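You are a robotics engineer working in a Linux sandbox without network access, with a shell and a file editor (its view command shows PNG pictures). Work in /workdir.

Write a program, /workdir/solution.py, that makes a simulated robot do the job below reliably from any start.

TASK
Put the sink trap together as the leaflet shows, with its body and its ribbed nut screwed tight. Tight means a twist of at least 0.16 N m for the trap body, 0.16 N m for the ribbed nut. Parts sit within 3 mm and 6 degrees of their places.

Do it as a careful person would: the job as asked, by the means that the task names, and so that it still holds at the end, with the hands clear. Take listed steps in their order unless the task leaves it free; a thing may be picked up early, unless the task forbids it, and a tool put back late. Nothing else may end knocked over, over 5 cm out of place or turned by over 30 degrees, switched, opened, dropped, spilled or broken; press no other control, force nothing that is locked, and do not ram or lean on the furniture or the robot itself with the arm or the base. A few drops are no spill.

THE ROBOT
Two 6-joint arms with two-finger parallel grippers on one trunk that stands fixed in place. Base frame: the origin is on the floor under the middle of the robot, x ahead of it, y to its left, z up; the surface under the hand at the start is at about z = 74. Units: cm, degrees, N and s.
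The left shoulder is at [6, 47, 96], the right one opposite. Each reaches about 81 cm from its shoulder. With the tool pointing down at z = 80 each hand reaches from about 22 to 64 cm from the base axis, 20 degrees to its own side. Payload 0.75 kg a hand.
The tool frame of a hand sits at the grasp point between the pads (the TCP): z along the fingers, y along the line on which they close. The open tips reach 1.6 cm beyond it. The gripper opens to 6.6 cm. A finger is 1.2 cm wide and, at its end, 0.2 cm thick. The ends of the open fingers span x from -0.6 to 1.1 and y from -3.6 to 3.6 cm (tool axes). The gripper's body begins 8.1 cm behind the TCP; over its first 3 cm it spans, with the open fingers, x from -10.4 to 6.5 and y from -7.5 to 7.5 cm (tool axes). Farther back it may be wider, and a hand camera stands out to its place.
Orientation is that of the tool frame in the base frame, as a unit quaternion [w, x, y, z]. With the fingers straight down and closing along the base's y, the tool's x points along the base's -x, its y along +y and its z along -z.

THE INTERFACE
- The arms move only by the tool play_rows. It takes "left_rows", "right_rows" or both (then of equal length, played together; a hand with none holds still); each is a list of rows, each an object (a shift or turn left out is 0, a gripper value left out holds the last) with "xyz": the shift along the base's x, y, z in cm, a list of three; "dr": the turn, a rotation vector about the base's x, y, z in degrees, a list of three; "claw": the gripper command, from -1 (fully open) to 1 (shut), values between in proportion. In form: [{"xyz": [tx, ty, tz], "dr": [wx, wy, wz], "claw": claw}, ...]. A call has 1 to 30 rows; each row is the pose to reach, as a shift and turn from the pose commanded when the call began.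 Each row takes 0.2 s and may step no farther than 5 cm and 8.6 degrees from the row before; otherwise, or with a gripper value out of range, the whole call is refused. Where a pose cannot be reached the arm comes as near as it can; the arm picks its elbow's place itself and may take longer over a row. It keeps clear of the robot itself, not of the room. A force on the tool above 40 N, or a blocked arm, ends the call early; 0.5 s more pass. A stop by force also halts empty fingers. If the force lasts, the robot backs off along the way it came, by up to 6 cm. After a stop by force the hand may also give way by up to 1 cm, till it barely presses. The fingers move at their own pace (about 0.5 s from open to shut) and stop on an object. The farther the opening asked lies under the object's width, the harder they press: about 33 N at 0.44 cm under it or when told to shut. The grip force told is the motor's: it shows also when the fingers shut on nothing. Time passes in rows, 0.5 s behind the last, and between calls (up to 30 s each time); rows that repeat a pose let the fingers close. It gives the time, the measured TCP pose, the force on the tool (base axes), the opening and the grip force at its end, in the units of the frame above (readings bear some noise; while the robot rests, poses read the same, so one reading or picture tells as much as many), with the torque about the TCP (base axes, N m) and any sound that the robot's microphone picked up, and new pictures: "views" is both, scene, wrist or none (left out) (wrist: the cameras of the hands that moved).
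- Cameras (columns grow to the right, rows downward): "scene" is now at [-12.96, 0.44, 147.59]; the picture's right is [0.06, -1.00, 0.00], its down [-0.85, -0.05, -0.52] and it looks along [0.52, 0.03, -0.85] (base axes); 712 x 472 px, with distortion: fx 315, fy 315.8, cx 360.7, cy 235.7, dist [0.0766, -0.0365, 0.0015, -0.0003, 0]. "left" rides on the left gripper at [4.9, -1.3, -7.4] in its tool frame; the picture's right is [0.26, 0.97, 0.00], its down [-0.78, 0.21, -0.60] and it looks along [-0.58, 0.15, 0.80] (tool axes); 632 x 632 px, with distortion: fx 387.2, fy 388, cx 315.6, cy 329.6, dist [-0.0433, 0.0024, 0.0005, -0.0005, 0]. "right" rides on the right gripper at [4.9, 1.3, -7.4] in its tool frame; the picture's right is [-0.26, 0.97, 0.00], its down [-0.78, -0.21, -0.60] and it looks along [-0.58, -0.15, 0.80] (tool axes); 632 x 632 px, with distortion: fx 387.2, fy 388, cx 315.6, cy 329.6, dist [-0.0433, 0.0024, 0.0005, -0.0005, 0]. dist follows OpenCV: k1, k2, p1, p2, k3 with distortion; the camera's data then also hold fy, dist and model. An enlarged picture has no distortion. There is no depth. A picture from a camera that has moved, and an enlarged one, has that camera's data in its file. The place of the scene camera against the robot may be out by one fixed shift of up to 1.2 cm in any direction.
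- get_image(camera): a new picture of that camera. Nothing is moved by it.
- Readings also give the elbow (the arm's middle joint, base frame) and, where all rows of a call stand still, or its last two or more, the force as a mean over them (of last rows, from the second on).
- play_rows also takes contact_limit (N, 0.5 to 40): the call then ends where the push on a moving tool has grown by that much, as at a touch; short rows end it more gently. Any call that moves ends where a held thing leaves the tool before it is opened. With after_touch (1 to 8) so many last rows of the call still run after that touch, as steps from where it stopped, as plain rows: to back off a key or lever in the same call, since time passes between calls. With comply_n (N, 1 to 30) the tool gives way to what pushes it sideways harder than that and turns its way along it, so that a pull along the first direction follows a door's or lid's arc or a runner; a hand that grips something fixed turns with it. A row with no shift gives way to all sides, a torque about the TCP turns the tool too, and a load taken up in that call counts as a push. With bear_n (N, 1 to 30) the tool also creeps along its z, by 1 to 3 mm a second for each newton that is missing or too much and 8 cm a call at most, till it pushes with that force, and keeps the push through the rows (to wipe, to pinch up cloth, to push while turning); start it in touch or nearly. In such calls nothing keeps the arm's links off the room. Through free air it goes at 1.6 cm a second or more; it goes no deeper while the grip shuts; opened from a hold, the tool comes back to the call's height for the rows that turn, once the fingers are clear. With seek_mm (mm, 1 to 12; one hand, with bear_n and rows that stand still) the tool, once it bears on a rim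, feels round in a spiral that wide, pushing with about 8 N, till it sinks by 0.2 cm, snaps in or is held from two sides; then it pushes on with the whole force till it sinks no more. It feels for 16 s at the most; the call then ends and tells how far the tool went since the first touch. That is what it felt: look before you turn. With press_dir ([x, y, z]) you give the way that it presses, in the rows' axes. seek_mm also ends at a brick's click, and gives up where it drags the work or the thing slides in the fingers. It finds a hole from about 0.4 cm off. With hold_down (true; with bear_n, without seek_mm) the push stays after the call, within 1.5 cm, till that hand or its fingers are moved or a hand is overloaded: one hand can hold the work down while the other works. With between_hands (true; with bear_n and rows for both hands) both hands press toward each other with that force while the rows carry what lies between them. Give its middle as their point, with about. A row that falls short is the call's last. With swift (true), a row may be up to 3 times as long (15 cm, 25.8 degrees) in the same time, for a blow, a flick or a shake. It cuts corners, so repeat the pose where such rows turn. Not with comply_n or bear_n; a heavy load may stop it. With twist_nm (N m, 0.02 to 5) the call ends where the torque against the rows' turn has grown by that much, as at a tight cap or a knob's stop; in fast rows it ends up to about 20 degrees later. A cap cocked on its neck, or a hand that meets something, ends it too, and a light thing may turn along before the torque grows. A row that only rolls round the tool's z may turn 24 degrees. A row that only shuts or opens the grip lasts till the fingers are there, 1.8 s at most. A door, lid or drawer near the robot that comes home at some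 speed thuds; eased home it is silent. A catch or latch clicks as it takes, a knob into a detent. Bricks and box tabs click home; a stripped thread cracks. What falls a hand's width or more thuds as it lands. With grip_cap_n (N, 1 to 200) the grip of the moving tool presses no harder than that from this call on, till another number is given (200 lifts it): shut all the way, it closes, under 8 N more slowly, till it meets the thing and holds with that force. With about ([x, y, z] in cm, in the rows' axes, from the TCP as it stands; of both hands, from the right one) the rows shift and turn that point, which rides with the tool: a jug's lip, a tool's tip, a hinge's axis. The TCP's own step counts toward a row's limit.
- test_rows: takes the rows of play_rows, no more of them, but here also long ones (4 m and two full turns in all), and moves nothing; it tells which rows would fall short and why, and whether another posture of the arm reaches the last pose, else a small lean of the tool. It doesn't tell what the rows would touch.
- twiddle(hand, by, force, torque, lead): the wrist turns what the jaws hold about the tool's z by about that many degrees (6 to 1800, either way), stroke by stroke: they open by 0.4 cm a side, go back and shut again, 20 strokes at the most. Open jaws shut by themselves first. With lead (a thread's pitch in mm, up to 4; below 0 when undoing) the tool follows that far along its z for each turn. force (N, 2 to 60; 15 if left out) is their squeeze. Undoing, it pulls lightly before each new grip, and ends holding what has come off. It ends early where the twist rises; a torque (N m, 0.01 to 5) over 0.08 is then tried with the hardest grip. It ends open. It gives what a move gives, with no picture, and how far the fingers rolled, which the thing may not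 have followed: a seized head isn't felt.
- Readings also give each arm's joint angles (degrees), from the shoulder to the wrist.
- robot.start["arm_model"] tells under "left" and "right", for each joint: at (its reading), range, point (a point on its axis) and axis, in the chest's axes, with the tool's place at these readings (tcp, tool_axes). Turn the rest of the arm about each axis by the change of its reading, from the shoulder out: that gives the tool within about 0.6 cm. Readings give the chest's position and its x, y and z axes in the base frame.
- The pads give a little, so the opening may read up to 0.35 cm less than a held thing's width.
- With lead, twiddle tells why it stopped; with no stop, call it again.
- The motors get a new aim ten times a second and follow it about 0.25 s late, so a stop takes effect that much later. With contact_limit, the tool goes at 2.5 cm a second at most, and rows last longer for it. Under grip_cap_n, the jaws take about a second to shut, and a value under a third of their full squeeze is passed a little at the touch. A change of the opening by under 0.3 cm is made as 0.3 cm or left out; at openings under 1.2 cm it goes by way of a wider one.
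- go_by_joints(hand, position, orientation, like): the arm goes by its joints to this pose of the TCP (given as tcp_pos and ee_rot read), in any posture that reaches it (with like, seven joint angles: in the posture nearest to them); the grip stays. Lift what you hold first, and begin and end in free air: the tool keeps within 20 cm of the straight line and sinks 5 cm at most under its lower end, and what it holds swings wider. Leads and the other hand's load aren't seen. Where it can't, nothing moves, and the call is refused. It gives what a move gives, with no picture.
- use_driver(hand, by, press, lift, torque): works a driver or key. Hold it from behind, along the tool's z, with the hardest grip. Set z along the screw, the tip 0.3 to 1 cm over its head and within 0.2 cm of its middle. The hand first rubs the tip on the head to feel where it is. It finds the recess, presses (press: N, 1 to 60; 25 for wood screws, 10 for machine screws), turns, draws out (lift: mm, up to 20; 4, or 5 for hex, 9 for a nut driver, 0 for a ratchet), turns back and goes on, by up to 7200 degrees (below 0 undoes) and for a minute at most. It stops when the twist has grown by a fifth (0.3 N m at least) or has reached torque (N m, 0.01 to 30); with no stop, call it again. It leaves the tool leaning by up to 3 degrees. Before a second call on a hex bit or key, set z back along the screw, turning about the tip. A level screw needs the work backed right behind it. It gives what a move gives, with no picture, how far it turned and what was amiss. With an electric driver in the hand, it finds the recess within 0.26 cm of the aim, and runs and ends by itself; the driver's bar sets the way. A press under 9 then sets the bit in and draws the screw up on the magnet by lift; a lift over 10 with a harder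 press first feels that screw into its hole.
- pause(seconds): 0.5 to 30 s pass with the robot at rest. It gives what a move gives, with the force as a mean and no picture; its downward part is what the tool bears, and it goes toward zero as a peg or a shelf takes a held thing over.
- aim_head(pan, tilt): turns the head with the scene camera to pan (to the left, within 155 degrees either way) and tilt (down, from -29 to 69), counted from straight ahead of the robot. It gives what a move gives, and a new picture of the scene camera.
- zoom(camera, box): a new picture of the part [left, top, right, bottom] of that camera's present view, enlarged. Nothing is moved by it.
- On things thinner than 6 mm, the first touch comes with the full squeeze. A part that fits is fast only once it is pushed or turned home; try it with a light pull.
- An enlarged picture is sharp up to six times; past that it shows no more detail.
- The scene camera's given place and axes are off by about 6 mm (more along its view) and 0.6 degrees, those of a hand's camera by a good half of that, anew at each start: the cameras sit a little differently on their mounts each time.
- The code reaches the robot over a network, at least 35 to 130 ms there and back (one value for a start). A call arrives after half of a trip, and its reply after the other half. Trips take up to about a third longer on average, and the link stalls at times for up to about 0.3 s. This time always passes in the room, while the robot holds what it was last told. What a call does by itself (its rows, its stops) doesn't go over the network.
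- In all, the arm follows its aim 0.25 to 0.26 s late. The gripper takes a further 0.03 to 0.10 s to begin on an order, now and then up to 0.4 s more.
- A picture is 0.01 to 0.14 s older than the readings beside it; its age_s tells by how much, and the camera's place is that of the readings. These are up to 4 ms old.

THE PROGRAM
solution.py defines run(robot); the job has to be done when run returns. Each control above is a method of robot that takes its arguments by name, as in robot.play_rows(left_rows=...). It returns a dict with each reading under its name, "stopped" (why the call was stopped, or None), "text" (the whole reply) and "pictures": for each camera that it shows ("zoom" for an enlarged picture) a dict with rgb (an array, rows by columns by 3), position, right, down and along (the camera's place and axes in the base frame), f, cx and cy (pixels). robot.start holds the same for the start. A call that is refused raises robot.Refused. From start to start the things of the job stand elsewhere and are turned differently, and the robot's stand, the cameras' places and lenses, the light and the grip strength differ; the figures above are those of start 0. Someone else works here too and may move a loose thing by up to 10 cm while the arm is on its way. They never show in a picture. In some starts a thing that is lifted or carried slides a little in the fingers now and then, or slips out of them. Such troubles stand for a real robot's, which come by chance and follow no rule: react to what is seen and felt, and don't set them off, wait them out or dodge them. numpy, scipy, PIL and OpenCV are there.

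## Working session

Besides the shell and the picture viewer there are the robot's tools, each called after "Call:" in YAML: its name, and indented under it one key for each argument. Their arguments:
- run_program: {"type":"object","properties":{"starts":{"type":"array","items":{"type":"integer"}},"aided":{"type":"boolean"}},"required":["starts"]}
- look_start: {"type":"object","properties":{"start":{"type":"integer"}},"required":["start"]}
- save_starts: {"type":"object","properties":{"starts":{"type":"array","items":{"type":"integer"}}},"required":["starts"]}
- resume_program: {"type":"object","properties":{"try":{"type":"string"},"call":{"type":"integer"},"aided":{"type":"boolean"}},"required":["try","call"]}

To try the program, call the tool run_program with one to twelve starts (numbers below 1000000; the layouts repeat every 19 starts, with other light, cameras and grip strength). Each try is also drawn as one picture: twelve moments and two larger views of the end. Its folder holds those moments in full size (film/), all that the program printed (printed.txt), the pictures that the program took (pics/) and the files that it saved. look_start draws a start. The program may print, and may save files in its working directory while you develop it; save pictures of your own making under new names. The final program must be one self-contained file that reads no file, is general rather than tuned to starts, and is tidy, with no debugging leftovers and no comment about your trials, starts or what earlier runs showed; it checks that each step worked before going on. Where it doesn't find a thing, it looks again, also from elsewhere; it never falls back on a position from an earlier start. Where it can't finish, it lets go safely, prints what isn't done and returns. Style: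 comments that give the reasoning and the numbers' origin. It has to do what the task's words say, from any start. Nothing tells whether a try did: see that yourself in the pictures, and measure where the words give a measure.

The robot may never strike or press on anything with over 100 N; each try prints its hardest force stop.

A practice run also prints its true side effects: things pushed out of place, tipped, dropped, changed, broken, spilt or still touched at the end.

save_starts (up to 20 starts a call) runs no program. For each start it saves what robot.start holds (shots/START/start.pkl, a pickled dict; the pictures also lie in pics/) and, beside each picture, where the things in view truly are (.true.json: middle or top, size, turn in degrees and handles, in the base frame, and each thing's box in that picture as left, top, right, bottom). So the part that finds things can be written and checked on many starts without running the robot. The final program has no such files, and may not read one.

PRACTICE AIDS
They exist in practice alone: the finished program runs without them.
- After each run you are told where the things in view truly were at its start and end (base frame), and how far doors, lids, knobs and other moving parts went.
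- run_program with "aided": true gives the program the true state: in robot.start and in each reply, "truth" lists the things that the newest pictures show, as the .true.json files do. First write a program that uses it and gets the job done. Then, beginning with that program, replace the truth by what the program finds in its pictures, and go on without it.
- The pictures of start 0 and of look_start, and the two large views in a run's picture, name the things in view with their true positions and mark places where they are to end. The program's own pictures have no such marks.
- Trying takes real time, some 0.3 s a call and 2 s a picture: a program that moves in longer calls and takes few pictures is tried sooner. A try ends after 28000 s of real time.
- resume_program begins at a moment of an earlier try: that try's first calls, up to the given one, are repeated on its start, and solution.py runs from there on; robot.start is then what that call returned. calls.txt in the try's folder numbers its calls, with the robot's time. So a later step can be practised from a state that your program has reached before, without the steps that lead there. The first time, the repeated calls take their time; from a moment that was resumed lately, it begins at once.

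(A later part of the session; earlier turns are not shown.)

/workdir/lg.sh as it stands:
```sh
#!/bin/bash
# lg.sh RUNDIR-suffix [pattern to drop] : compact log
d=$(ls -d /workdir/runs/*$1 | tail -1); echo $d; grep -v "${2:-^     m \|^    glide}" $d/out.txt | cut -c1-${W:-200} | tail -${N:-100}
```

Call:
run_program:
  starts: [28,29,30,31,33,34,35,37,24,23,26,27]
  aided: true

```text
start 28: the program ran to its end; ended at 1171 s after 682 calls; force stops 0; side effects: none; picture: runs/048_start28/film.png
truly, at the start (base frame, cm): dirt basket middle [48.1, 4.7, 78.2], turned -178.0 degrees; trap seal middle [34.5, 11.5, 75.8], turned -90.0 degrees; inlet pipe middle [37.4, 29.5, 79.0], turned -52.0 degrees; pipe washer middle [34.5, -18.5, 75.9], turned -90.0 degrees; waste socket middle [32.7, -36.1, 76.8], turned -147.0 degrees; waste grid middle [34.9, -7.6, 75.7], turned -120.0 degrees; waste stopper middle [57.3, -32.6, 76.4], turned -66.0 degrees; trap body middle [54.3, 29.3, 77.4], turned 180.0 degrees; ribbed nut middle [31.6, -27.5, 75.9], turned -34.0 degrees; trap bowl middle [47.0, -3.5, 77.6], turned -90.0 degrees; prep board middle [43.0, -3.5, 74.8], turned -90.0 degrees; leaflet middle [73.1, 5.5, 87.3], turned -92.0 degrees
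truly, at the end (base frame, cm): dirt basket middle [30.2, 3.2, 78.6], turned 126.0 degrees; inlet pipe middle [30.2, 3.2, 89.4], turned 55.0 degrees; waste socket middle [30.2, 3.3, 93.9], turned 111.0 degrees; waste grid middle [30.2, 3.3, 95.2], turned 122.0 degrees; waste stopper middle [30.2, 3.3, 96.2], turned -4.0 degrees; trap body middle [28.9, 2.9, 83.4], turned -164.0 degrees; ribbed nut middle [30.2, 3.3, 87.3], turned 103.0 degrees
left: [] twists [0.42, 0.36] calls 682 t 1170.7 real 1224

start 29: the program ran to its end; ended at 1188 s after 689 calls; force stops 0; side effects: none; picture: runs/048_start29/film.png
truly, at the start (base frame, cm): dirt basket middle [58.6, 24.2, 78.2], turned -91.0 degrees; trap seal middle [34.5, 11.5, 75.8], turned -90.0 degrees; inlet pipe middle [53.3, 3.0, 79.0], turned -91.0 degrees; pipe washer middle [34.5, -18.5, 75.9], turned -90.0 degrees; waste socket middle [35.5, -41.2, 76.8], turned 149.0 degrees; waste grid middle [34.7, -29.8, 75.7], turned 110.0 degrees; waste stopper middle [49.2, -10.9, 76.4], turned -34.0 degrees; trap body middle [34.1, 25.7, 77.4], turned 136.0 degrees; ribbed nut middle [33.9, -5.3, 75.9], turned -17.0 degrees; trap bowl middle [47.0, -3.5, 77.6], turned -90.0 degrees; prep board middle [43.0, -3.5, 74.8], turned -90.0 degrees; leaflet middle [72.0, -10.3, 87.3], turned -88.0 degrees
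truly, at the end (base frame, cm): dirt basket middle [38.3, 4.9, 78.6], turned 107.0 degrees; inlet pipe middle [38.3, 5.0, 89.4], turned -159.0 degrees; waste socket middle [38.4, 5.0, 93.9], turned 42.0 degrees; waste grid middle [38.4, 5.0, 95.2], turned -5.0 degrees; waste stopper middle [38.4, 5.0, 96.2], turned -21.0 degrees; trap body middle [37.1, 4.3, 83.4], turned -151.0 degrees; ribbed nut middle [38.3, 5.0, 87.3], turned -118.0 degrees
left: [] twists [0.46, 0.34] calls 689 t 1187.5 real 1231

start 30: the program ran to its end; ended at 999 s after 422 calls; force stops 0; side effects: none; picture: runs/048_start30/film.png
truly, at the start (base frame, cm): dirt basket middle [30.4, 18.8, 78.2], turned 14.0 degrees; trap seal middle [29.5, 11.5, 75.8], turned -90.0 degrees; inlet pipe middle [45.9, 7.8, 79.0], turned 69.0 degrees; pipe washer middle [29.5, -18.5, 75.9], turned -90.0 degrees; waste socket middle [45.2, -11.8, 76.8], turned 132.0 degrees; waste grid middle [34.3, -1.3, 75.7], turned 8.0 degrees; waste stopper middle [41.4, -22.5, 76.4], turned -151.0 degrees; trap body middle [55.7, 30.0, 77.2], turned 23.0 degrees; ribbed nut middle [35.0, -31.3, 75.9], turned -108.0 degrees; trap bowl middle [42.0, -3.5, 77.6], turned -90.0 degrees; prep board middle [38.0, -3.5, 74.8], turned -90.0 degrees; leaflet middle [69.1, -2.8, 87.3], turned -93.0 degrees
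truly, at the end (base frame, cm): dirt basket middle [26.6, -9.1, 78.6], turned 131.0 degrees; trap seal middle [26.6, -9.1, 79.2], turned -108.0 degrees; inlet pipe middle [45.9, 7.8, 79.0], turned 69.0 degrees; pipe washer middle [29.5, -18.5, 75.9], turned -90.0 degrees; waste socket middle [45.2, -11.8, 76.8], turned 132.0 degrees; waste grid middle [34.3, -1.3, 75.7], turned 8.0 degrees; waste stopper middle [41.4, -22.5, 76.4], turned -151.0 degrees; trap body middle [55.7, 30.0, 77.2], turned 23.0 degrees; ribbed nut middle [35.0, -31.3, 75.9], turned -108.0 degrees; trap bowl middle [26.5, -9.1, 77.6], turned -137.0 degrees
To fit the seal: the seal isn't in its place.
To fit the seal: the body isn't where it was.
To fit the body: the body isn't where it was.
To fit the body: the body isn't where it was.
To fit the body: the body isn't where it was.
To fit the body: the body isn't where it was.
To fit the body: the body isn't where it was.
To fit the body: the body isn't where it was.
To fit the body: the body isn't where it was.
To fit the body: the body isn't where it was.
left: ['fit the body'] twists [0.0, 0.0] calls 422 t 999.0 real 1895

start 31: the program ran to its end; ended at 1238 s after 683 calls; force stops 0; side effects: none; picture: runs/048_start31/film.png
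truly, at the start (base frame, cm): dirt basket middle [57.5, 32.8, 78.2], turned 48.0 degrees; trap seal middle [34.5, 16.5, 75.8], turned -90.0 degrees; inlet pipe middle [54.4, 11.7, 79.0], turned 135.0 degrees; pipe washer middle [34.5, -13.5, 75.9], turned -90.0 degrees; waste socket middle [48.8, -8.8, 76.8], turned 100.0 degrees; waste grid middle [43.2, -40.6, 75.7], turned -14.0 degrees; waste stopper middle [35.7, -20.7, 76.4], turned 91.0 degrees; trap body middle [45.3, 23.2, 77.4], turned 86.0 degrees; ribbed nut middle [48.0, -31.0, 75.9], turned 5.0 degrees; trap bowl middle [47.0, 1.5, 77.6], turned -90.0 degrees; prep board middle [43.0, 1.5, 74.8], turned -90.0 degrees
truly, at the end (base frame, cm): inlet pipe middle [31.1, 2.4, 89.4], turned 47.0 degrees; pipe washer middle [31.1, 2.4, 87.7], turned -143.0 degrees; waste socket middle [31.1, 2.4, 93.9], turned 133.0 degrees; waste grid middle [31.1, 2.4, 95.2], turned -101.0 degrees; waste stopper middle [31.1, 2.4, 96.2], turned -27.0 degrees; trap body middle [30.6, 3.7, 83.4], turned 108.0 degrees; ribbed nut middle [31.1, 2.4, 87.3], turned 130.0 degrees
left: [] twists [0.31, 0.33] calls 683 t 1237.8 real 1251

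start 33: the program ran to its end; ended at 1204 s after 688 calls; force stops 0; side effects: none; picture: runs/048_start33/film.png
truly, at the start (base frame, cm): dirt basket middle [40.5, 35.4, 78.2], turned 158.0 degrees; trap seal middle [29.5, 16.5, 75.8], turned -90.0 degrees; inlet pipe middle [42.3, 9.0, 79.0], turned 36.0 degrees; pipe washer middle [29.5, -13.5, 75.9], turned -90.0 degrees; waste socket middle [49.8, -2.9, 76.8], turned 9.0 degrees; waste grid middle [50.9, 8.2, 75.7], turned -179.0 degrees; waste stopper middle [32.7, -40.0, 76.4], turned 39.0 degrees; trap body middle [38.7, 22.7, 77.4], turned -139.0 degrees; ribbed nut middle [38.7, -16.5, 75.9], turned 70.0 degrees; trap bowl middle [42.0, 1.5, 77.6], turned -90.0 degrees; prep board middle [38.0, 1.5, 74.8], turned -90.0 degrees; leaflet middle [67.2, -0.2, 87.3], turned -94.0 degrees
truly, at the end (base frame, cm): dirt basket middle [25.8, -4.6, 78.6], turned -83.0 degrees; inlet pipe middle [25.7, -4.6, 89.4], turned -14.0 degrees; waste socket middle [25.7, -4.6, 93.9], turned 35.0 degrees; waste grid middle [25.7, -4.5, 95.2], turned 146.0 degrees; waste stopper middle [25.7, -4.5, 96.2], turned -129.0 degrees; trap body middle [24.7, -5.6, 83.4], turned -139.0 degrees; ribbed nut middle [25.8, -4.6, 87.3], turned -78.0 degrees; trap bowl middle [25.8, -4.6, 77.6], turned 75.0 degrees
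left: [] twists [0.43, 0.44] calls 688 t 1204.1 real 1293

start 34: the program ran to its end; ended at 1225 s after 686 calls; force stops 0; side effects: none; picture: runs/048_start34/film.png
truly, at the start (base frame, cm): dirt basket middle [31.0, 16.2, 78.2], turned -174.0 degrees; trap seal middle [34.5, 6.5, 75.8], turned -90.0 degrees; inlet pipe middle [57.2, 26.0, 79.0], turned -11.0 degrees; pipe washer middle [34.5, -23.5, 75.9], turned -90.0 degrees; waste socket middle [54.7, -19.9, 76.8], turned -40.0 degrees; waste grid middle [46.0, -31.7, 75.7], turned 103.0 degrees; waste stopper middle [41.5, -23.2, 76.4], turned 154.0 degrees; trap body middle [53.8, 14.1, 77.4], turned -36.0 degrees; ribbed nut middle [54.2, -6.2, 75.9], turned 15.0 degrees; trap bowl middle [47.0, -8.5, 77.6], turned -90.0 degrees; prep board middle [43.0, -8.5, 74.8], turned -90.0 degrees; leaflet middle [71.3, -3.4, 87.3], turned -89.0 degrees
truly, at the end (base frame, cm): trap seal middle [29.9, -6.0, 79.2], turned -166.0 degrees; inlet pipe middle [30.0, -6.0, 89.4], turned -83.0 degrees; waste socket middle [30.0, -5.9, 93.9], turned 4.0 degrees; waste grid middle [30.0, -6.0, 95.2], turned -2.0 degrees; waste stopper middle [29.9, -6.0, 96.2], turned 32.0 degrees; trap body middle [31.3, -6.4, 83.4], turned -15.0 degrees; ribbed nut middle [29.9, -6.0, 87.3], turned -2.0 degrees; trap bowl middle [29.9, -6.0, 77.6], turned 103.0 degrees; sugar pot middle [45.5, 66.7, 76.6], turned -125.0 degrees
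left: [] twists [0.38, 0.34] calls 686 t 1225.2 real 1241

start 35: the program ran to its end; ended at 1264 s after 712 calls; force stops 0; side effects: none; picture: runs/048_start35/film.png
truly, at the start (base frame, cm): dirt basket middle [45.6, 31.3, 78.2], turned 41.0 degrees; trap seal middle [44.5, 16.5, 75.8], turned -90.0 degrees; inlet pipe middle [67.5, 34.6, 79.0], turned 130.0 degrees; pipe washer middle [44.5, -13.5, 75.9], turned -90.0 degrees; waste socket middle [44.9, -31.9, 76.8], turned 170.0 degrees; waste grid middle [62.1, -11.5, 75.7], turned -23.0 degrees; waste stopper middle [51.6, -19.5, 76.4], turned 52.0 degrees; trap body middle [56.5, 21.8, 77.4], turned 16.0 degrees; ribbed nut middle [43.7, -3.2, 75.9], turned 165.0 degrees; prep board middle [53.0, 1.5, 74.8], turned -90.0 degrees; trap bowl middle [57.0, 1.5, 77.6], turned -90.0 degrees
truly, at the end (base frame, cm): dirt basket middle [40.3, 6.9, 78.6], turned 76.0 degrees; trap seal middle [40.4, 7.0, 79.2], turned 111.0 degrees; inlet pipe middle [40.3, 7.0, 89.4], turned 23.0 degrees; waste socket middle [40.4, 7.0, 93.9], turned 63.0 degrees; waste grid middle [40.4, 7.0, 95.2], turned -10.0 degrees; waste stopper middle [40.3, 6.9, 96.2], turned -8.0 degrees; trap body middle [39.1, 7.7, 83.4], turned 150.0 degrees; ribbed nut middle [40.3, 7.0, 87.3], turned 114.0 degrees; trap bowl middle [40.3, 7.0, 77.6], turned -162.0 degrees
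left: [] twists [0.37, 0.37] calls 712 t 1264.4 real 1310

start 37: the program ran to its end; ended at 1257 s after 727 calls; force stops 0; side effects: none; picture: runs/048_start37/film.png
truly, at the start (base frame, cm): dirt basket middle [39.2, 34.9, 78.2], turned -110.0 degrees; trap seal middle [34.5, 11.5, 75.8], turned -90.0 degrees; inlet pipe middle [38.9, 2.1, 79.0], turned -39.0 degrees; pipe washer middle [34.5, -18.5, 75.9], turned -90.0 degrees; waste socket middle [45.3, 10.1, 76.8], turned -109.0 degrees; waste grid middle [50.2, -40.5, 75.7], turned -171.0 degrees; waste stopper middle [36.9, -34.7, 76.4], turned -90.0 degrees; trap body middle [44.0, 22.2, 77.4], turned 13.0 degrees; ribbed nut middle [47.5, -21.4, 75.9], turned 7.0 degrees; trap bowl middle [47.0, -3.5, 77.6], turned -90.0 degrees; prep board middle [43.0, -3.5, 74.8], turned -90.0 degrees
truly, at the end (base frame, cm): trap seal middle [29.6, -4.6, 79.2], turned 143.0 degrees; inlet pipe middle [29.5, -4.6, 89.4], turned -100.0 degrees; waste socket middle [29.5, -4.6, 93.9], turned -136.0 degrees; waste grid middle [29.5, -4.7, 95.2], turned 91.0 degrees; waste stopper middle [29.4, -4.7, 96.2], turned 155.0 degrees; trap body middle [30.3, -5.7, 83.4], turned -55.0 degrees; ribbed nut middle [29.5, -4.6, 87.3], turned -165.0 degrees
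To fit the socket: the socket isn't in its place.
left: [] twists [0.31, 0.33] calls 727 t 1256.6 real 1285

start 24: the program ran to its end; ended at 1177 s after 688 calls; force stops 0; side effects: none; picture: runs/048_start24/film.png
truly, at the start (base frame, cm): dirt basket middle [39.8, -5.7, 78.2], turned 165.0 degrees; trap seal middle [34.5, 11.5, 75.8], turned -90.0 degrees; inlet pipe middle [51.8, 37.6, 79.0], turned -52.0 degrees; pipe washer middle [34.5, -18.5, 75.9], turned -90.0 degrees; waste socket middle [52.5, -14.7, 76.8], turned 33.0 degrees; waste grid middle [52.8, -33.8, 75.7], turned -158.0 degrees; waste stopper middle [37.7, -37.0, 76.4], turned -56.0 degrees; trap body middle [46.8, 9.8, 77.4], turned 162.0 degrees; ribbed nut middle [32.3, -25.6, 75.9], turned 16.0 degrees; trap bowl middle [47.0, -3.5, 77.6], turned -90.0 degrees; prep board middle [43.0, -3.5, 74.8], turned -90.0 degrees; leaflet middle [72.7, -5.5, 87.3], turned -87.0 degrees
truly, at the end (base frame, cm): inlet pipe middle [28.9, 3.3, 89.4], turned -25.0 degrees; waste socket middle [28.9, 3.4, 93.9], turned 59.0 degrees; waste grid middle [28.9, 3.3, 95.2], turned -115.0 degrees; waste stopper middle [28.9, 3.3, 96.2], turned 141.0 degrees; trap body middle [27.6, 3.9, 83.4], turned 155.0 degrees; ribbed nut middle [28.9, 3.3, 87.3], turned 57.0 degrees
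left: [] twists [0.42, 0.32] calls 688 t 1177.2 real 1214

start 23: the program ran to its end; ended at 1336 s after 768 calls; force stops 0; side effects: none; picture: runs/048_start23/film.png
truly, at the start (base frame, cm): dirt basket middle [37.0, 33.3, 78.2], turned -107.0 degrees; trap seal middle [34.5, 16.5, 75.8], turned -90.0 degrees; inlet pipe middle [43.1, 10.2, 79.0], turned -158.0 degrees; pipe washer middle [34.5, -13.5, 75.9], turned -90.0 degrees; waste socket middle [51.7, -26.4, 76.8], turned 170.0 degrees; waste grid middle [34.0, 1.4, 75.7], turned 83.0 degrees; waste stopper middle [53.9, -8.9, 76.4], turned -10.0 degrees; trap body middle [56.1, 31.9, 77.4], turned 51.0 degrees; ribbed nut middle [44.0, -41.9, 75.8], turned -58.0 degrees; trap bowl middle [47.0, 1.5, 77.6], turned -90.0 degrees; prep board middle [43.0, 1.5, 74.8], turned -90.0 degrees; leaflet middle [72.1, 0.4, 87.3], turned -87.0 degrees
truly, at the end (base frame, cm): dirt basket middle [41.2, -4.2, 78.6], turned -33.0 degrees; trap seal middle [41.2, -4.1, 79.2], turned -63.0 degrees; inlet pipe middle [41.1, -4.2, 89.4], turned 180.0 degrees; pipe washer middle [41.1, -4.1, 87.7], turned -68.0 degrees; waste socket middle [41.1, -4.2, 93.9], turned -149.0 degrees; waste grid middle [41.1, -4.1, 95.2], turned 124.0 degrees; waste stopper middle [41.1, -4.1, 96.2], turned -1.0 degrees; trap body middle [40.3, -5.3, 83.4], turned -127.0 degrees; ribbed nut middle [41.1, -4.2, 87.3], turned 90.0 degrees
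left: [] twists [0.36, 0.32] calls 768 t 1335.7 real 1340

start 26: the program ran to its end; ended at 1300 s after 712 calls; force stops 0; side effects: none; picture: runs/048_start26/film.png
truly, at the start (base frame, cm): dirt basket middle [42.5, 31.5, 78.2], turned -172.0 degrees; trap seal middle [29.5, 16.5, 75.8], turned -90.0 degrees; inlet pipe middle [31.1, 6.2, 79.0], turned -109.0 degrees; pipe washer middle [29.5, -13.5, 75.9], turned -90.0 degrees; waste socket middle [41.6, -7.5, 76.8], turned -117.0 degrees; waste grid middle [46.1, -27.4, 75.7], turned -132.0 degrees; waste stopper middle [34.8, -24.7, 76.4], turned -126.0 degrees; trap body middle [51.2, 38.6, 77.4], turned 83.0 degrees; ribbed nut middle [30.3, -39.1, 75.9], turned 147.0 degrees; trap bowl middle [42.0, 1.5, 77.6], turned -90.0 degrees; prep board middle [38.0, 1.5, 74.8], turned -90.0 degrees; leaflet middle [66.5, -8.0, 87.3], turned -92.0 degrees
truly, at the end (base frame, cm): trap seal middle [25.5, -4.7, 79.2], turned 166.0 degrees; inlet pipe middle [25.6, -4.7, 89.4], turned -35.0 degrees; pipe washer middle [25.6, -4.6, 87.7], turned -138.0 degrees; waste socket middle [25.6, -4.7, 93.9], turned -103.0 degrees; waste grid middle [25.6, -4.7, 95.2], turned 61.0 degrees; waste stopper middle [25.6, -4.7, 96.2], turned 107.0 degrees; trap body middle [24.2, -4.3, 83.4], turned 166.0 degrees; ribbed nut middle [25.6, -4.7, 87.3], turned 1.0 degrees
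left: [] twists [0.41, 0.38] calls 712 t 1299.5 real 1320

start 27: the program ran to its end; ended at 1226 s after 705 calls; force stops 0; side effects: none; picture: runs/048_start27/film.png
truly, at the start (base frame, cm): dirt basket middle [55.6, 32.2, 78.2], turned -7.0 degrees; trap seal middle [39.5, 6.5, 75.8], turned -90.0 degrees; inlet pipe middle [63.1, 26.5, 79.0], turned -12.0 degrees; pipe washer middle [39.5, -23.5, 75.9], turned -90.0 degrees; waste socket middle [48.3, -40.4, 76.8], turned -122.0 degrees; waste grid middle [38.1, -46.3, 75.7], turned 115.0 degrees; waste stopper middle [38.3, -29.0, 76.4], turned 114.0 degrees; trap body middle [50.8, 0.7, 77.4], turned -22.0 degrees; ribbed nut middle [37.6, -12.6, 75.9], turned -58.0 degrees; prep board middle [48.0, -8.5, 74.8], turned -90.0 degrees; trap bowl middle [52.0, -8.5, 77.6], turned -90.0 degrees
truly, at the end (base frame, cm): dirt basket middle [33.7, -5.4, 78.6], turned 95.0 degrees; inlet pipe middle [33.7, -5.3, 89.4], turned -172.0 degrees; waste socket middle [33.7, -5.3, 93.9], turned 129.0 degrees; waste grid middle [33.7, -5.3, 95.2], turned 25.0 degrees; waste stopper middle [33.7, -5.3, 96.2], turned -9.0 degrees; trap body middle [35.0, -5.8, 83.4], turned -18.0 degrees; ribbed nut middle [33.7, -5.4, 87.3], turned -165.0 degrees; trap bowl middle [33.7, -5.4, 77.6], turned 85.0 degrees
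left: [] twists [0.34, 0.27] calls 705 t 1225.9 real 1274
```

```bash
cd /workdir; wc -l src/*; ls runs | tail -30
```

```text
    95 src/a_geom.py
   187 src/b_shapes.py
   278 src/c_vision.py
    98 src/d_belief.py
   255 src/e_arm.py
   260 src/f_world.py
   225 src/g_plan.py
   243 src/h_hands.py
   436 src/i_job.py
  2077 total
046_start2
046_start3
046_start4
046_start5
046_start7
046_start8
047_start10
047_start11
047_start12
047_start14
047_start15
047_start16
047_start18
047_start19
047_start23
047_start26
047_start27
047_start9
048_start23
048_start24
048_start26
048_start27
048_start28
048_start29
048_start30
048_start31
048_start33
048_start34
048_start35
048_start37
```

```bash
cd /workdir; ls runs/048_start30 | head -50; ./lg.sh 048_start30 | head -120
```

```text
calls.txt
film
film.png
insp_0116_basket.pkl
insp_0157_seal.pkl
insp_0173_seal.pkl
insp_0195_seal.pkl
insp_0220_body.pkl
insp_0222_seal.pkl
insp_0257_seal.pkl
insp_0282_seal.pkl
insp_0308_seal.pkl
insp_0333_seal.pkl
insp_0358_seal.pkl
insp_0383_seal.pkl
insp_0408_seal.pkl
log.pkl
m0024_right_bowl.jpg
m0024_right_grid.jpg
m0024_right_socket.jpg
m0024_right_stopper.jpg
m0026_right_socket.jpg
m0028_right_nut.jpg
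m0097_right_basket.jpg
m0097_right_bowl.jpg
m0102_right_bowl.jpg
m0118_right_basket.jpg
m0118_right_bowl.jpg
m0143_right_bowl.jpg
m0146_right_bowl.jpg
m0155_right_bowl.jpg
m0159_right_bowl.jpg
m0163_right_bowl.jpg
m0175_right_bowl.jpg
m0195_right_socket.jpg
m0204_right_body.jpg
m0222_left_body.jpg
m0222_right_body.jpg
m0236_left_washer.jpg
m0241_right_body.jpg
m0257_right_socket.jpg
m0266_right_body.jpg
m0292_right_body.jpg
m0308_right_socket.jpg
m0317_right_body.jpg
m0342_right_body.jpg
m0367_right_body.jpg
m0392_right_body.jpg
m0408_right_socket.jpg
m0410_right_bowl.jpg
/workdir/runs/048_start30
== stand the bowl  t 2.2 n 2 (call 2)
  search 11 bowl[41.98 -2.41] l0 bask[30.45 19.65] l0 seal[29.63 12.32] l1 **body pipe[45.97  8.98] l0 wash[ 29.62 -17.17] l3 nut[ 35.22 -30.5 ] l0 sock[ 45.41 -10.95] l0 grid[34.31 -0.15] l0 stop[ 41
  search 34 **body
  board [38. -4.] boar[38.0, -3.5] t0 z74.0? [-0.06  1.34 -1.35  1.83  2.4   0.17] [ 0.07 -0.44  1.67 -1.77 -1.07  3.54]
  errors bow[ 0.2 -0.7] bas[ 0.1 -0.5] sea[ 0.  -0.6] pip[ 0.2 -0.6] was[-0.  -0.7] nut[ 0.1 -0.9] soc[ 0.2 -0.7] gri[ 0.1 -0.7] sto[ 0.2 -0.8]
== stand the bowl  t 75.8 n 35 (call 35)
  search 39 **body
  pick bowl left cost 2.3 slant 25 q [-57.  52.  63.  12.  42. -27.] -> [-68.  45.  76.  -9.  34.  19.] [26.2  -8.97 74.8 ] bowl[42.0, -3.5] t0 z74.8?
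  held 54 5.67 lean 0.5 bowl[41.9, -3.4] t0 z76.6
== stand the bowl  t 128.3 n 67 (call 67)
  search 72 **body
== fit the basket  t 143.5 n 73 (call 73)
  search 77 **body
  pick basket left cost 0.9 slant 25 q [-43.  31.  97. -12.  75. 157.] -> [-69.  42.  75.  -5.  38.  10.] [26.33 -9.33 75.16] bask[30.4, 18.8] t0 z74.8
  held 91 0.88 lean 0.5 bask[30.4, 18.8] t0 z76.8
   aim 97 [0.36 0.04 7.03] lean 1.4 bask[26.7, -9.4] t1 z81.6 bowl[26.5, -9.1] t0 z74.8
   aim 102 [-0.19  0.03  5.74] lean 0.8 bask[26.6, -9.0] t1 z80.4 bowl[26.5, -9.1] t0 z74.8
  inspect 118 basket True True [0.08 0.03 0.52] lean 1.4 bask[26.6, -9.1] t0 z75.2 bowl[26.5, -9.1] t0 z74.8
== fit the seal  t 223.8 n 119 (call 119)
  search 126 **body
  pick seal left cost 0.3 slant 10 q [-53.  28. 112.  -0.  30.   1.] -> [-67.  52.  52.  -0.  66.   3.] [26.28 -9.16 81.12] seal[29.5, 11.5] t0 z75.6
  held 138 0.24 lean 1.6 seal[29.6, 11.5] t2 z77.5
   aim 143 [ 0.16 -0.05  8.44] lean 1.4 seal[26.6, -9.3] t1 z83.3 bowl[26.5, -9.1] t0 z74.8
   aim 146 [-0.12  0.07  7.79] lean 9.8 seal[26.6, -9.0] t10 z82.0 bowl[26.5, -9.1] t0 z74.8
   aim 155 [ 0.04 -0.    5.49] lean 9.1 seal[26.6, -9.1] t9 z79.8 bowl[26.5, -9.1] t0 z74.8
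  inspect 159 seal True False [ 0.09 -0.    4.46] lean 11.0 seal[26.5, -9.1] t11 z78.8 bowl[26.5, -9.1] t0 z74.8
  inspect 175 seal False False [-0.04  0.02  4.32] lean 0.7 seal[26.6, -9.1] t0 z79.0 bowl[26.5, -9.1] t0 z74.8
  TROUBLE 175 the seal isn't in its place
== fit the seal (again)  t 333.3 n 182 (call 182)
  search 189 **seal body[ 59.23 -13.37] l90
  inspect 197 seal True True [0.   0.02 4.2 ] lean 0.1 seal[26.6, -9.1] t0 z79.0 bowl[26.5, -9.1] t0 z74.8
  pick body right cost 14.7 slant 115 q [ 34.  62.  44.  15.  48. -63.] -> [ 15.  43.  82.  -9.  82. 132.] [ 48.35 -33.53  77.75] body[55.7, 30.0] t93 z72.7
  TROUBLE 204 the body isn't where it was
== fit the body (again)  t 407.5 n 209 (call 209)
  search 214 **body
  inspect 222 body False False [ 0.  -0.   5.5] lean 0.0 body[55.7, 30.0] t93 z72.7 bowl[26.5, -9.1] t0 z74.8
  inspect 224 seal True True [-0.01  0.04  4.2 ] lean 0.2 seal[26.6, -9.1] t0 z79.0 bowl[26.5, -9.1] t0 z74.8
  search 231 **body
  search 236 body[ 58.2  -16.57] l90
  pick body right cost 4.3 slant -65 q [30. 36. 96. -1. 22.  1.] -> [ 42.  51.  68.  46. 108.  44.] [26.12 -8.84 80.28] body[55.7, 30.0] t93 z72.7
  TROUBLE 241 the body isn't where it was
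== fit the body (again)  t 567.7 n 246 (call 246)
  search 251 body[ 59.19 -13.07] l91
  inspect 259 seal True True [-0.    0.03  4.2 ] lean 0.2 seal[26.6, -9.1] t0 z79.0 bowl[26.5, -9.1] t0 z74.8
  pick body right cost 14.4 slant 115 q [ 34.  62.  44.  14.  49. -63.] -> [ 15.  43.  82.  -9.  82. 132.] [ 48.35 -33.53  77.75] body[55.7, 30.0] t93 z72.7
  TROUBLE 266 the body isn't where it was
== fit the body (again)  t 628.7 n 271 (call 271)
  search 276 body[ 59.76 -14.51] l87
  inspect 284 seal True True [-0.    0.03  4.2 ] lean 0.2 seal[26.6, -9.1] t0 z79.0 bowl[26.5, -9.1] t0 z74.8
  pick body right cost 3.4 slant 45 q [13. 49. 77. 54. 48. 80.] -> [ 74.  45.  66. -27. 105. 143.] [26.13 -8.98 80.28] body[55.7, 30.0] t93 z72.7
  TROUBLE 292 the body isn't where it was
== fit the body (again)  t 689.6 n 297 (call 297)
  search 302 body[ 59.6  -14.36] l89
  inspect 310 seal True True [-0.    0.02  4.21] lean 0.2 seal[26.6, -9.1] t0 z79.0 bowl[26.5, -9.1] t0 z74.8
  pick body right cost 3.7 slant 55 q [15. 50. 71. 40. 51. 91.] -> [ 79.  45.  71. -39. 103. 136.] [26.15 -8.99 80.29] body[55.7, 30.0] t93 z72.7
  TROUBLE 317 the body isn't where it was
== fit the body (again)  t 749.9 n 322 (call 322)
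  search 327 body[ 59.6  -14.36] l89
  inspect 335 seal True True [-0.    0.03  4.21] lean 0.2 seal[26.6, -9.1] t0 z79.0 bowl[26.5, -9.1] t0 z74.8
  pick body right cost 3.7 slant 55 q [15. 50. 71. 40. 51. 91.] -> [ 79.  45.  71. -39. 103. 136.] [26.15 -8.98 80.29] body[55.7, 30.0] t93 z72.7
  TROUBLE 342 the body isn't where it was
== fit the body (again)  t 810.5 n 347 (call 347)
  search 352 body[ 59.6  -14.37] l89
  inspect 360 seal True True [-0.    0.03  4.2 ] lean 0.2 seal[26.6, -9.1] t0 z79.0 bowl[26.5, -9.1] t0 z74.8
  pick body right cost 3.7 slant 55 q [15. 50. 72. 40. 51. 91.] -> [ 79.  45.  71. -39. 103. 136.] [26.15 -8.96 80.29] body[55.7, 30.0] t93 z72.7
  TROUBLE 367 the body isn't where it was
== fit the body (again)  t 871.3 n 372 (call 372)
  search 377 body[ 59.2  -13.09] l91
  inspect 385 seal True True [-0.    0.03  4.2 ] lean 0.2 seal[26.6, -9.1] t0 z79.0 bowl[26.5, -9.1] t0 z74.8
  pick body right cost 14.4 slant 115 q [ 34.  62.  44.  14.  49. -63.] -> [ 15.  43.  82.  -9.  82. 132.] [ 48.35 -33.53  77.75] body[55.7, 30.0] t93 z72.7
  TROUBLE 392 the body isn't where it was
== fit the body (again)  t 933.5 n 397 (call 397)
  search 402 body[ 59.6  -14.37] l89
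  inspect 410 seal True True [-0.07  0.1   4.27] lean 0.6 seal[26.6, -9.1] t0 z79.0 bowl[26.5, -9.1] t0 z74.8
  pick body right cost 3.7 slant 55 q [15. 50. 72. 40. 51. 91.] -> [ 80.  45.  72. -40. 102. 136.] [26.17 -8.93 80.3 ] body[55.7, 30.0] t93 z72.7
  TROUBLE 417 the body isn't where it was
```

```bash
cd /workdir; head -c 3500 runs/048_start30/printed.txt 2>/dev/null | head -20; ls runs/048_start30 | tail -8; ls shots/11 shots/11/pics; cat shots/11/pics/*scene*.true.json | head -c 3000
```

```text
To fit the seal: the seal isn't in its place.
To fit the seal: the body isn't where it was.
To fit the body: the body isn't where it was.
To fit the body: the body isn't where it was.
To fit the body: the body isn't where it was.
To fit the body: the body isn't where it was.
To fit the body: the body isn't where it was.
To fit the body: the body isn't where it was.
To fit the body: the body isn't where it was.
To fit the body: the body isn't where it was.
left: ['fit the body'] twists [0.0, 0.0] calls 422 t 999.0 real 1895
state_567.70_30.58_37.29.pkl
state_628.70_30.53_37.31.pkl
state_689.60_30.45_37.35.pkl
state_749.90_30.46_37.32.pkl
state_75.80_30.36_36.98.pkl
state_810.50_30.48_37.37.pkl
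state_871.30_30.45_37.39.pkl
state_933.50_30.47_37.33.pkl
shots/11:
pics
start.pkl

shots/11/pics:
000_left.json
000_left.png
000_left.true.json
000_right.json
000_right.png
000_right.true.json
000_scene.json
000_scene.png
000_scene.true.json
{"time_s": 0.0, "things": [{"name": "dirt basket", "centre": [30.4, 18.8, 78.2], "size": [4.2, 4.2, 6.8], "yaw": 14.0, "tilt": 0, "foot_top_z": [74.8, 81.6], "box": [333, 260, 349, 280]}, {"name": "trap seal", "centre": [29.5, 11.5, 75.8], "size": [5.8, 5.8, 0.4], "yaw": -90.0, "tilt": 0, "foot_top_z": [75.6, 76.0], "box": [356, 271, 376, 290]}, {"name": "inlet pipe", "centre": [45.9, 7.8, 79.0], "size": [3.2, 3.2, 8.5], "yaw": 69.0, "tilt": 0, "foot_top_z": [74.8, 83.3], "box": [384, 219, 396, 245]}, {"name": "pipe washer", "centre": [29.5, -18.5, 75.9], "size": [3.9, 3.9, 0.6], "yaw": -90.0, "tilt": 0, "foot_top_z": [75.6, 76.2], "box": [468, 298, 484, 313]}, {"name": "waste socket", "centre": [45.2, -11.8, 76.8], "size": [5.6, 5.6, 4.0], "yaw": 132.0, "tilt": 0, "foot_top_z": [74.8, 78.8], "box": [446, 240, 465, 261]}, {"name": "waste grid", "centre": [34.3, -1.3, 75.7], "size": [6.0, 6.0, 1.8], "yaw": 8.0, "tilt": 0, "foot_top_z": [74.8, 76.6], "box": [403, 266, 424, 284]}, {"name": "waste stopper", "centre": [41.4, -22.5, 76.4], "size": [3.4, 3.4, 3.3], "yaw": -151.0, "tilt": 0, "foot_top_z": [74.8, 78.1], "box": [484, 264, 497, 278]}, {"name": "trap body", "centre": [55.7, 29.9, 77.2], "size": [8.8, 5.9, 8.0], "yaw": 23.0, "tilt": 93, "foot_top_z": [72.7, 81.7], "box": [319, 192, 344, 213]}, {"name": "ribbed nut", "centre": [35.0, -31.3, 75.9], "size": [5.0, 5.0, 2.2], "yaw": -108.0, "tilt": 0, "foot_top_z": [74.8, 77.0], "box": [515, 288, 539, 309]}, {"name": "trap bowl", "centre": [42.0, -3.5, 77.6], "size": [5.8, 5.8, 5.6],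 "yaw": -90.0, "tilt": 0, "foot_top_z": [74.8, 80.4], "box": [414, 240, 436, 266]}, {"name": "prep board", "centre": [38.0, -3.5, 74.8], "size": [86.0, 32.0, 1.6], "yaw": -90.0, "tilt": 0, "foot_top_z": [74.0, 75.6], "box": [262, 205, 601, 366]}, {"name": "leaflet", "centre": [69.1, -2.8, 87.3], "size": [42.0, 19.3, 26.5], "yaw": -93.0, "tilt": 0, "foot_top_z": [74.0, 100.5], "box": [366, 110, 524, 232]}]}
```

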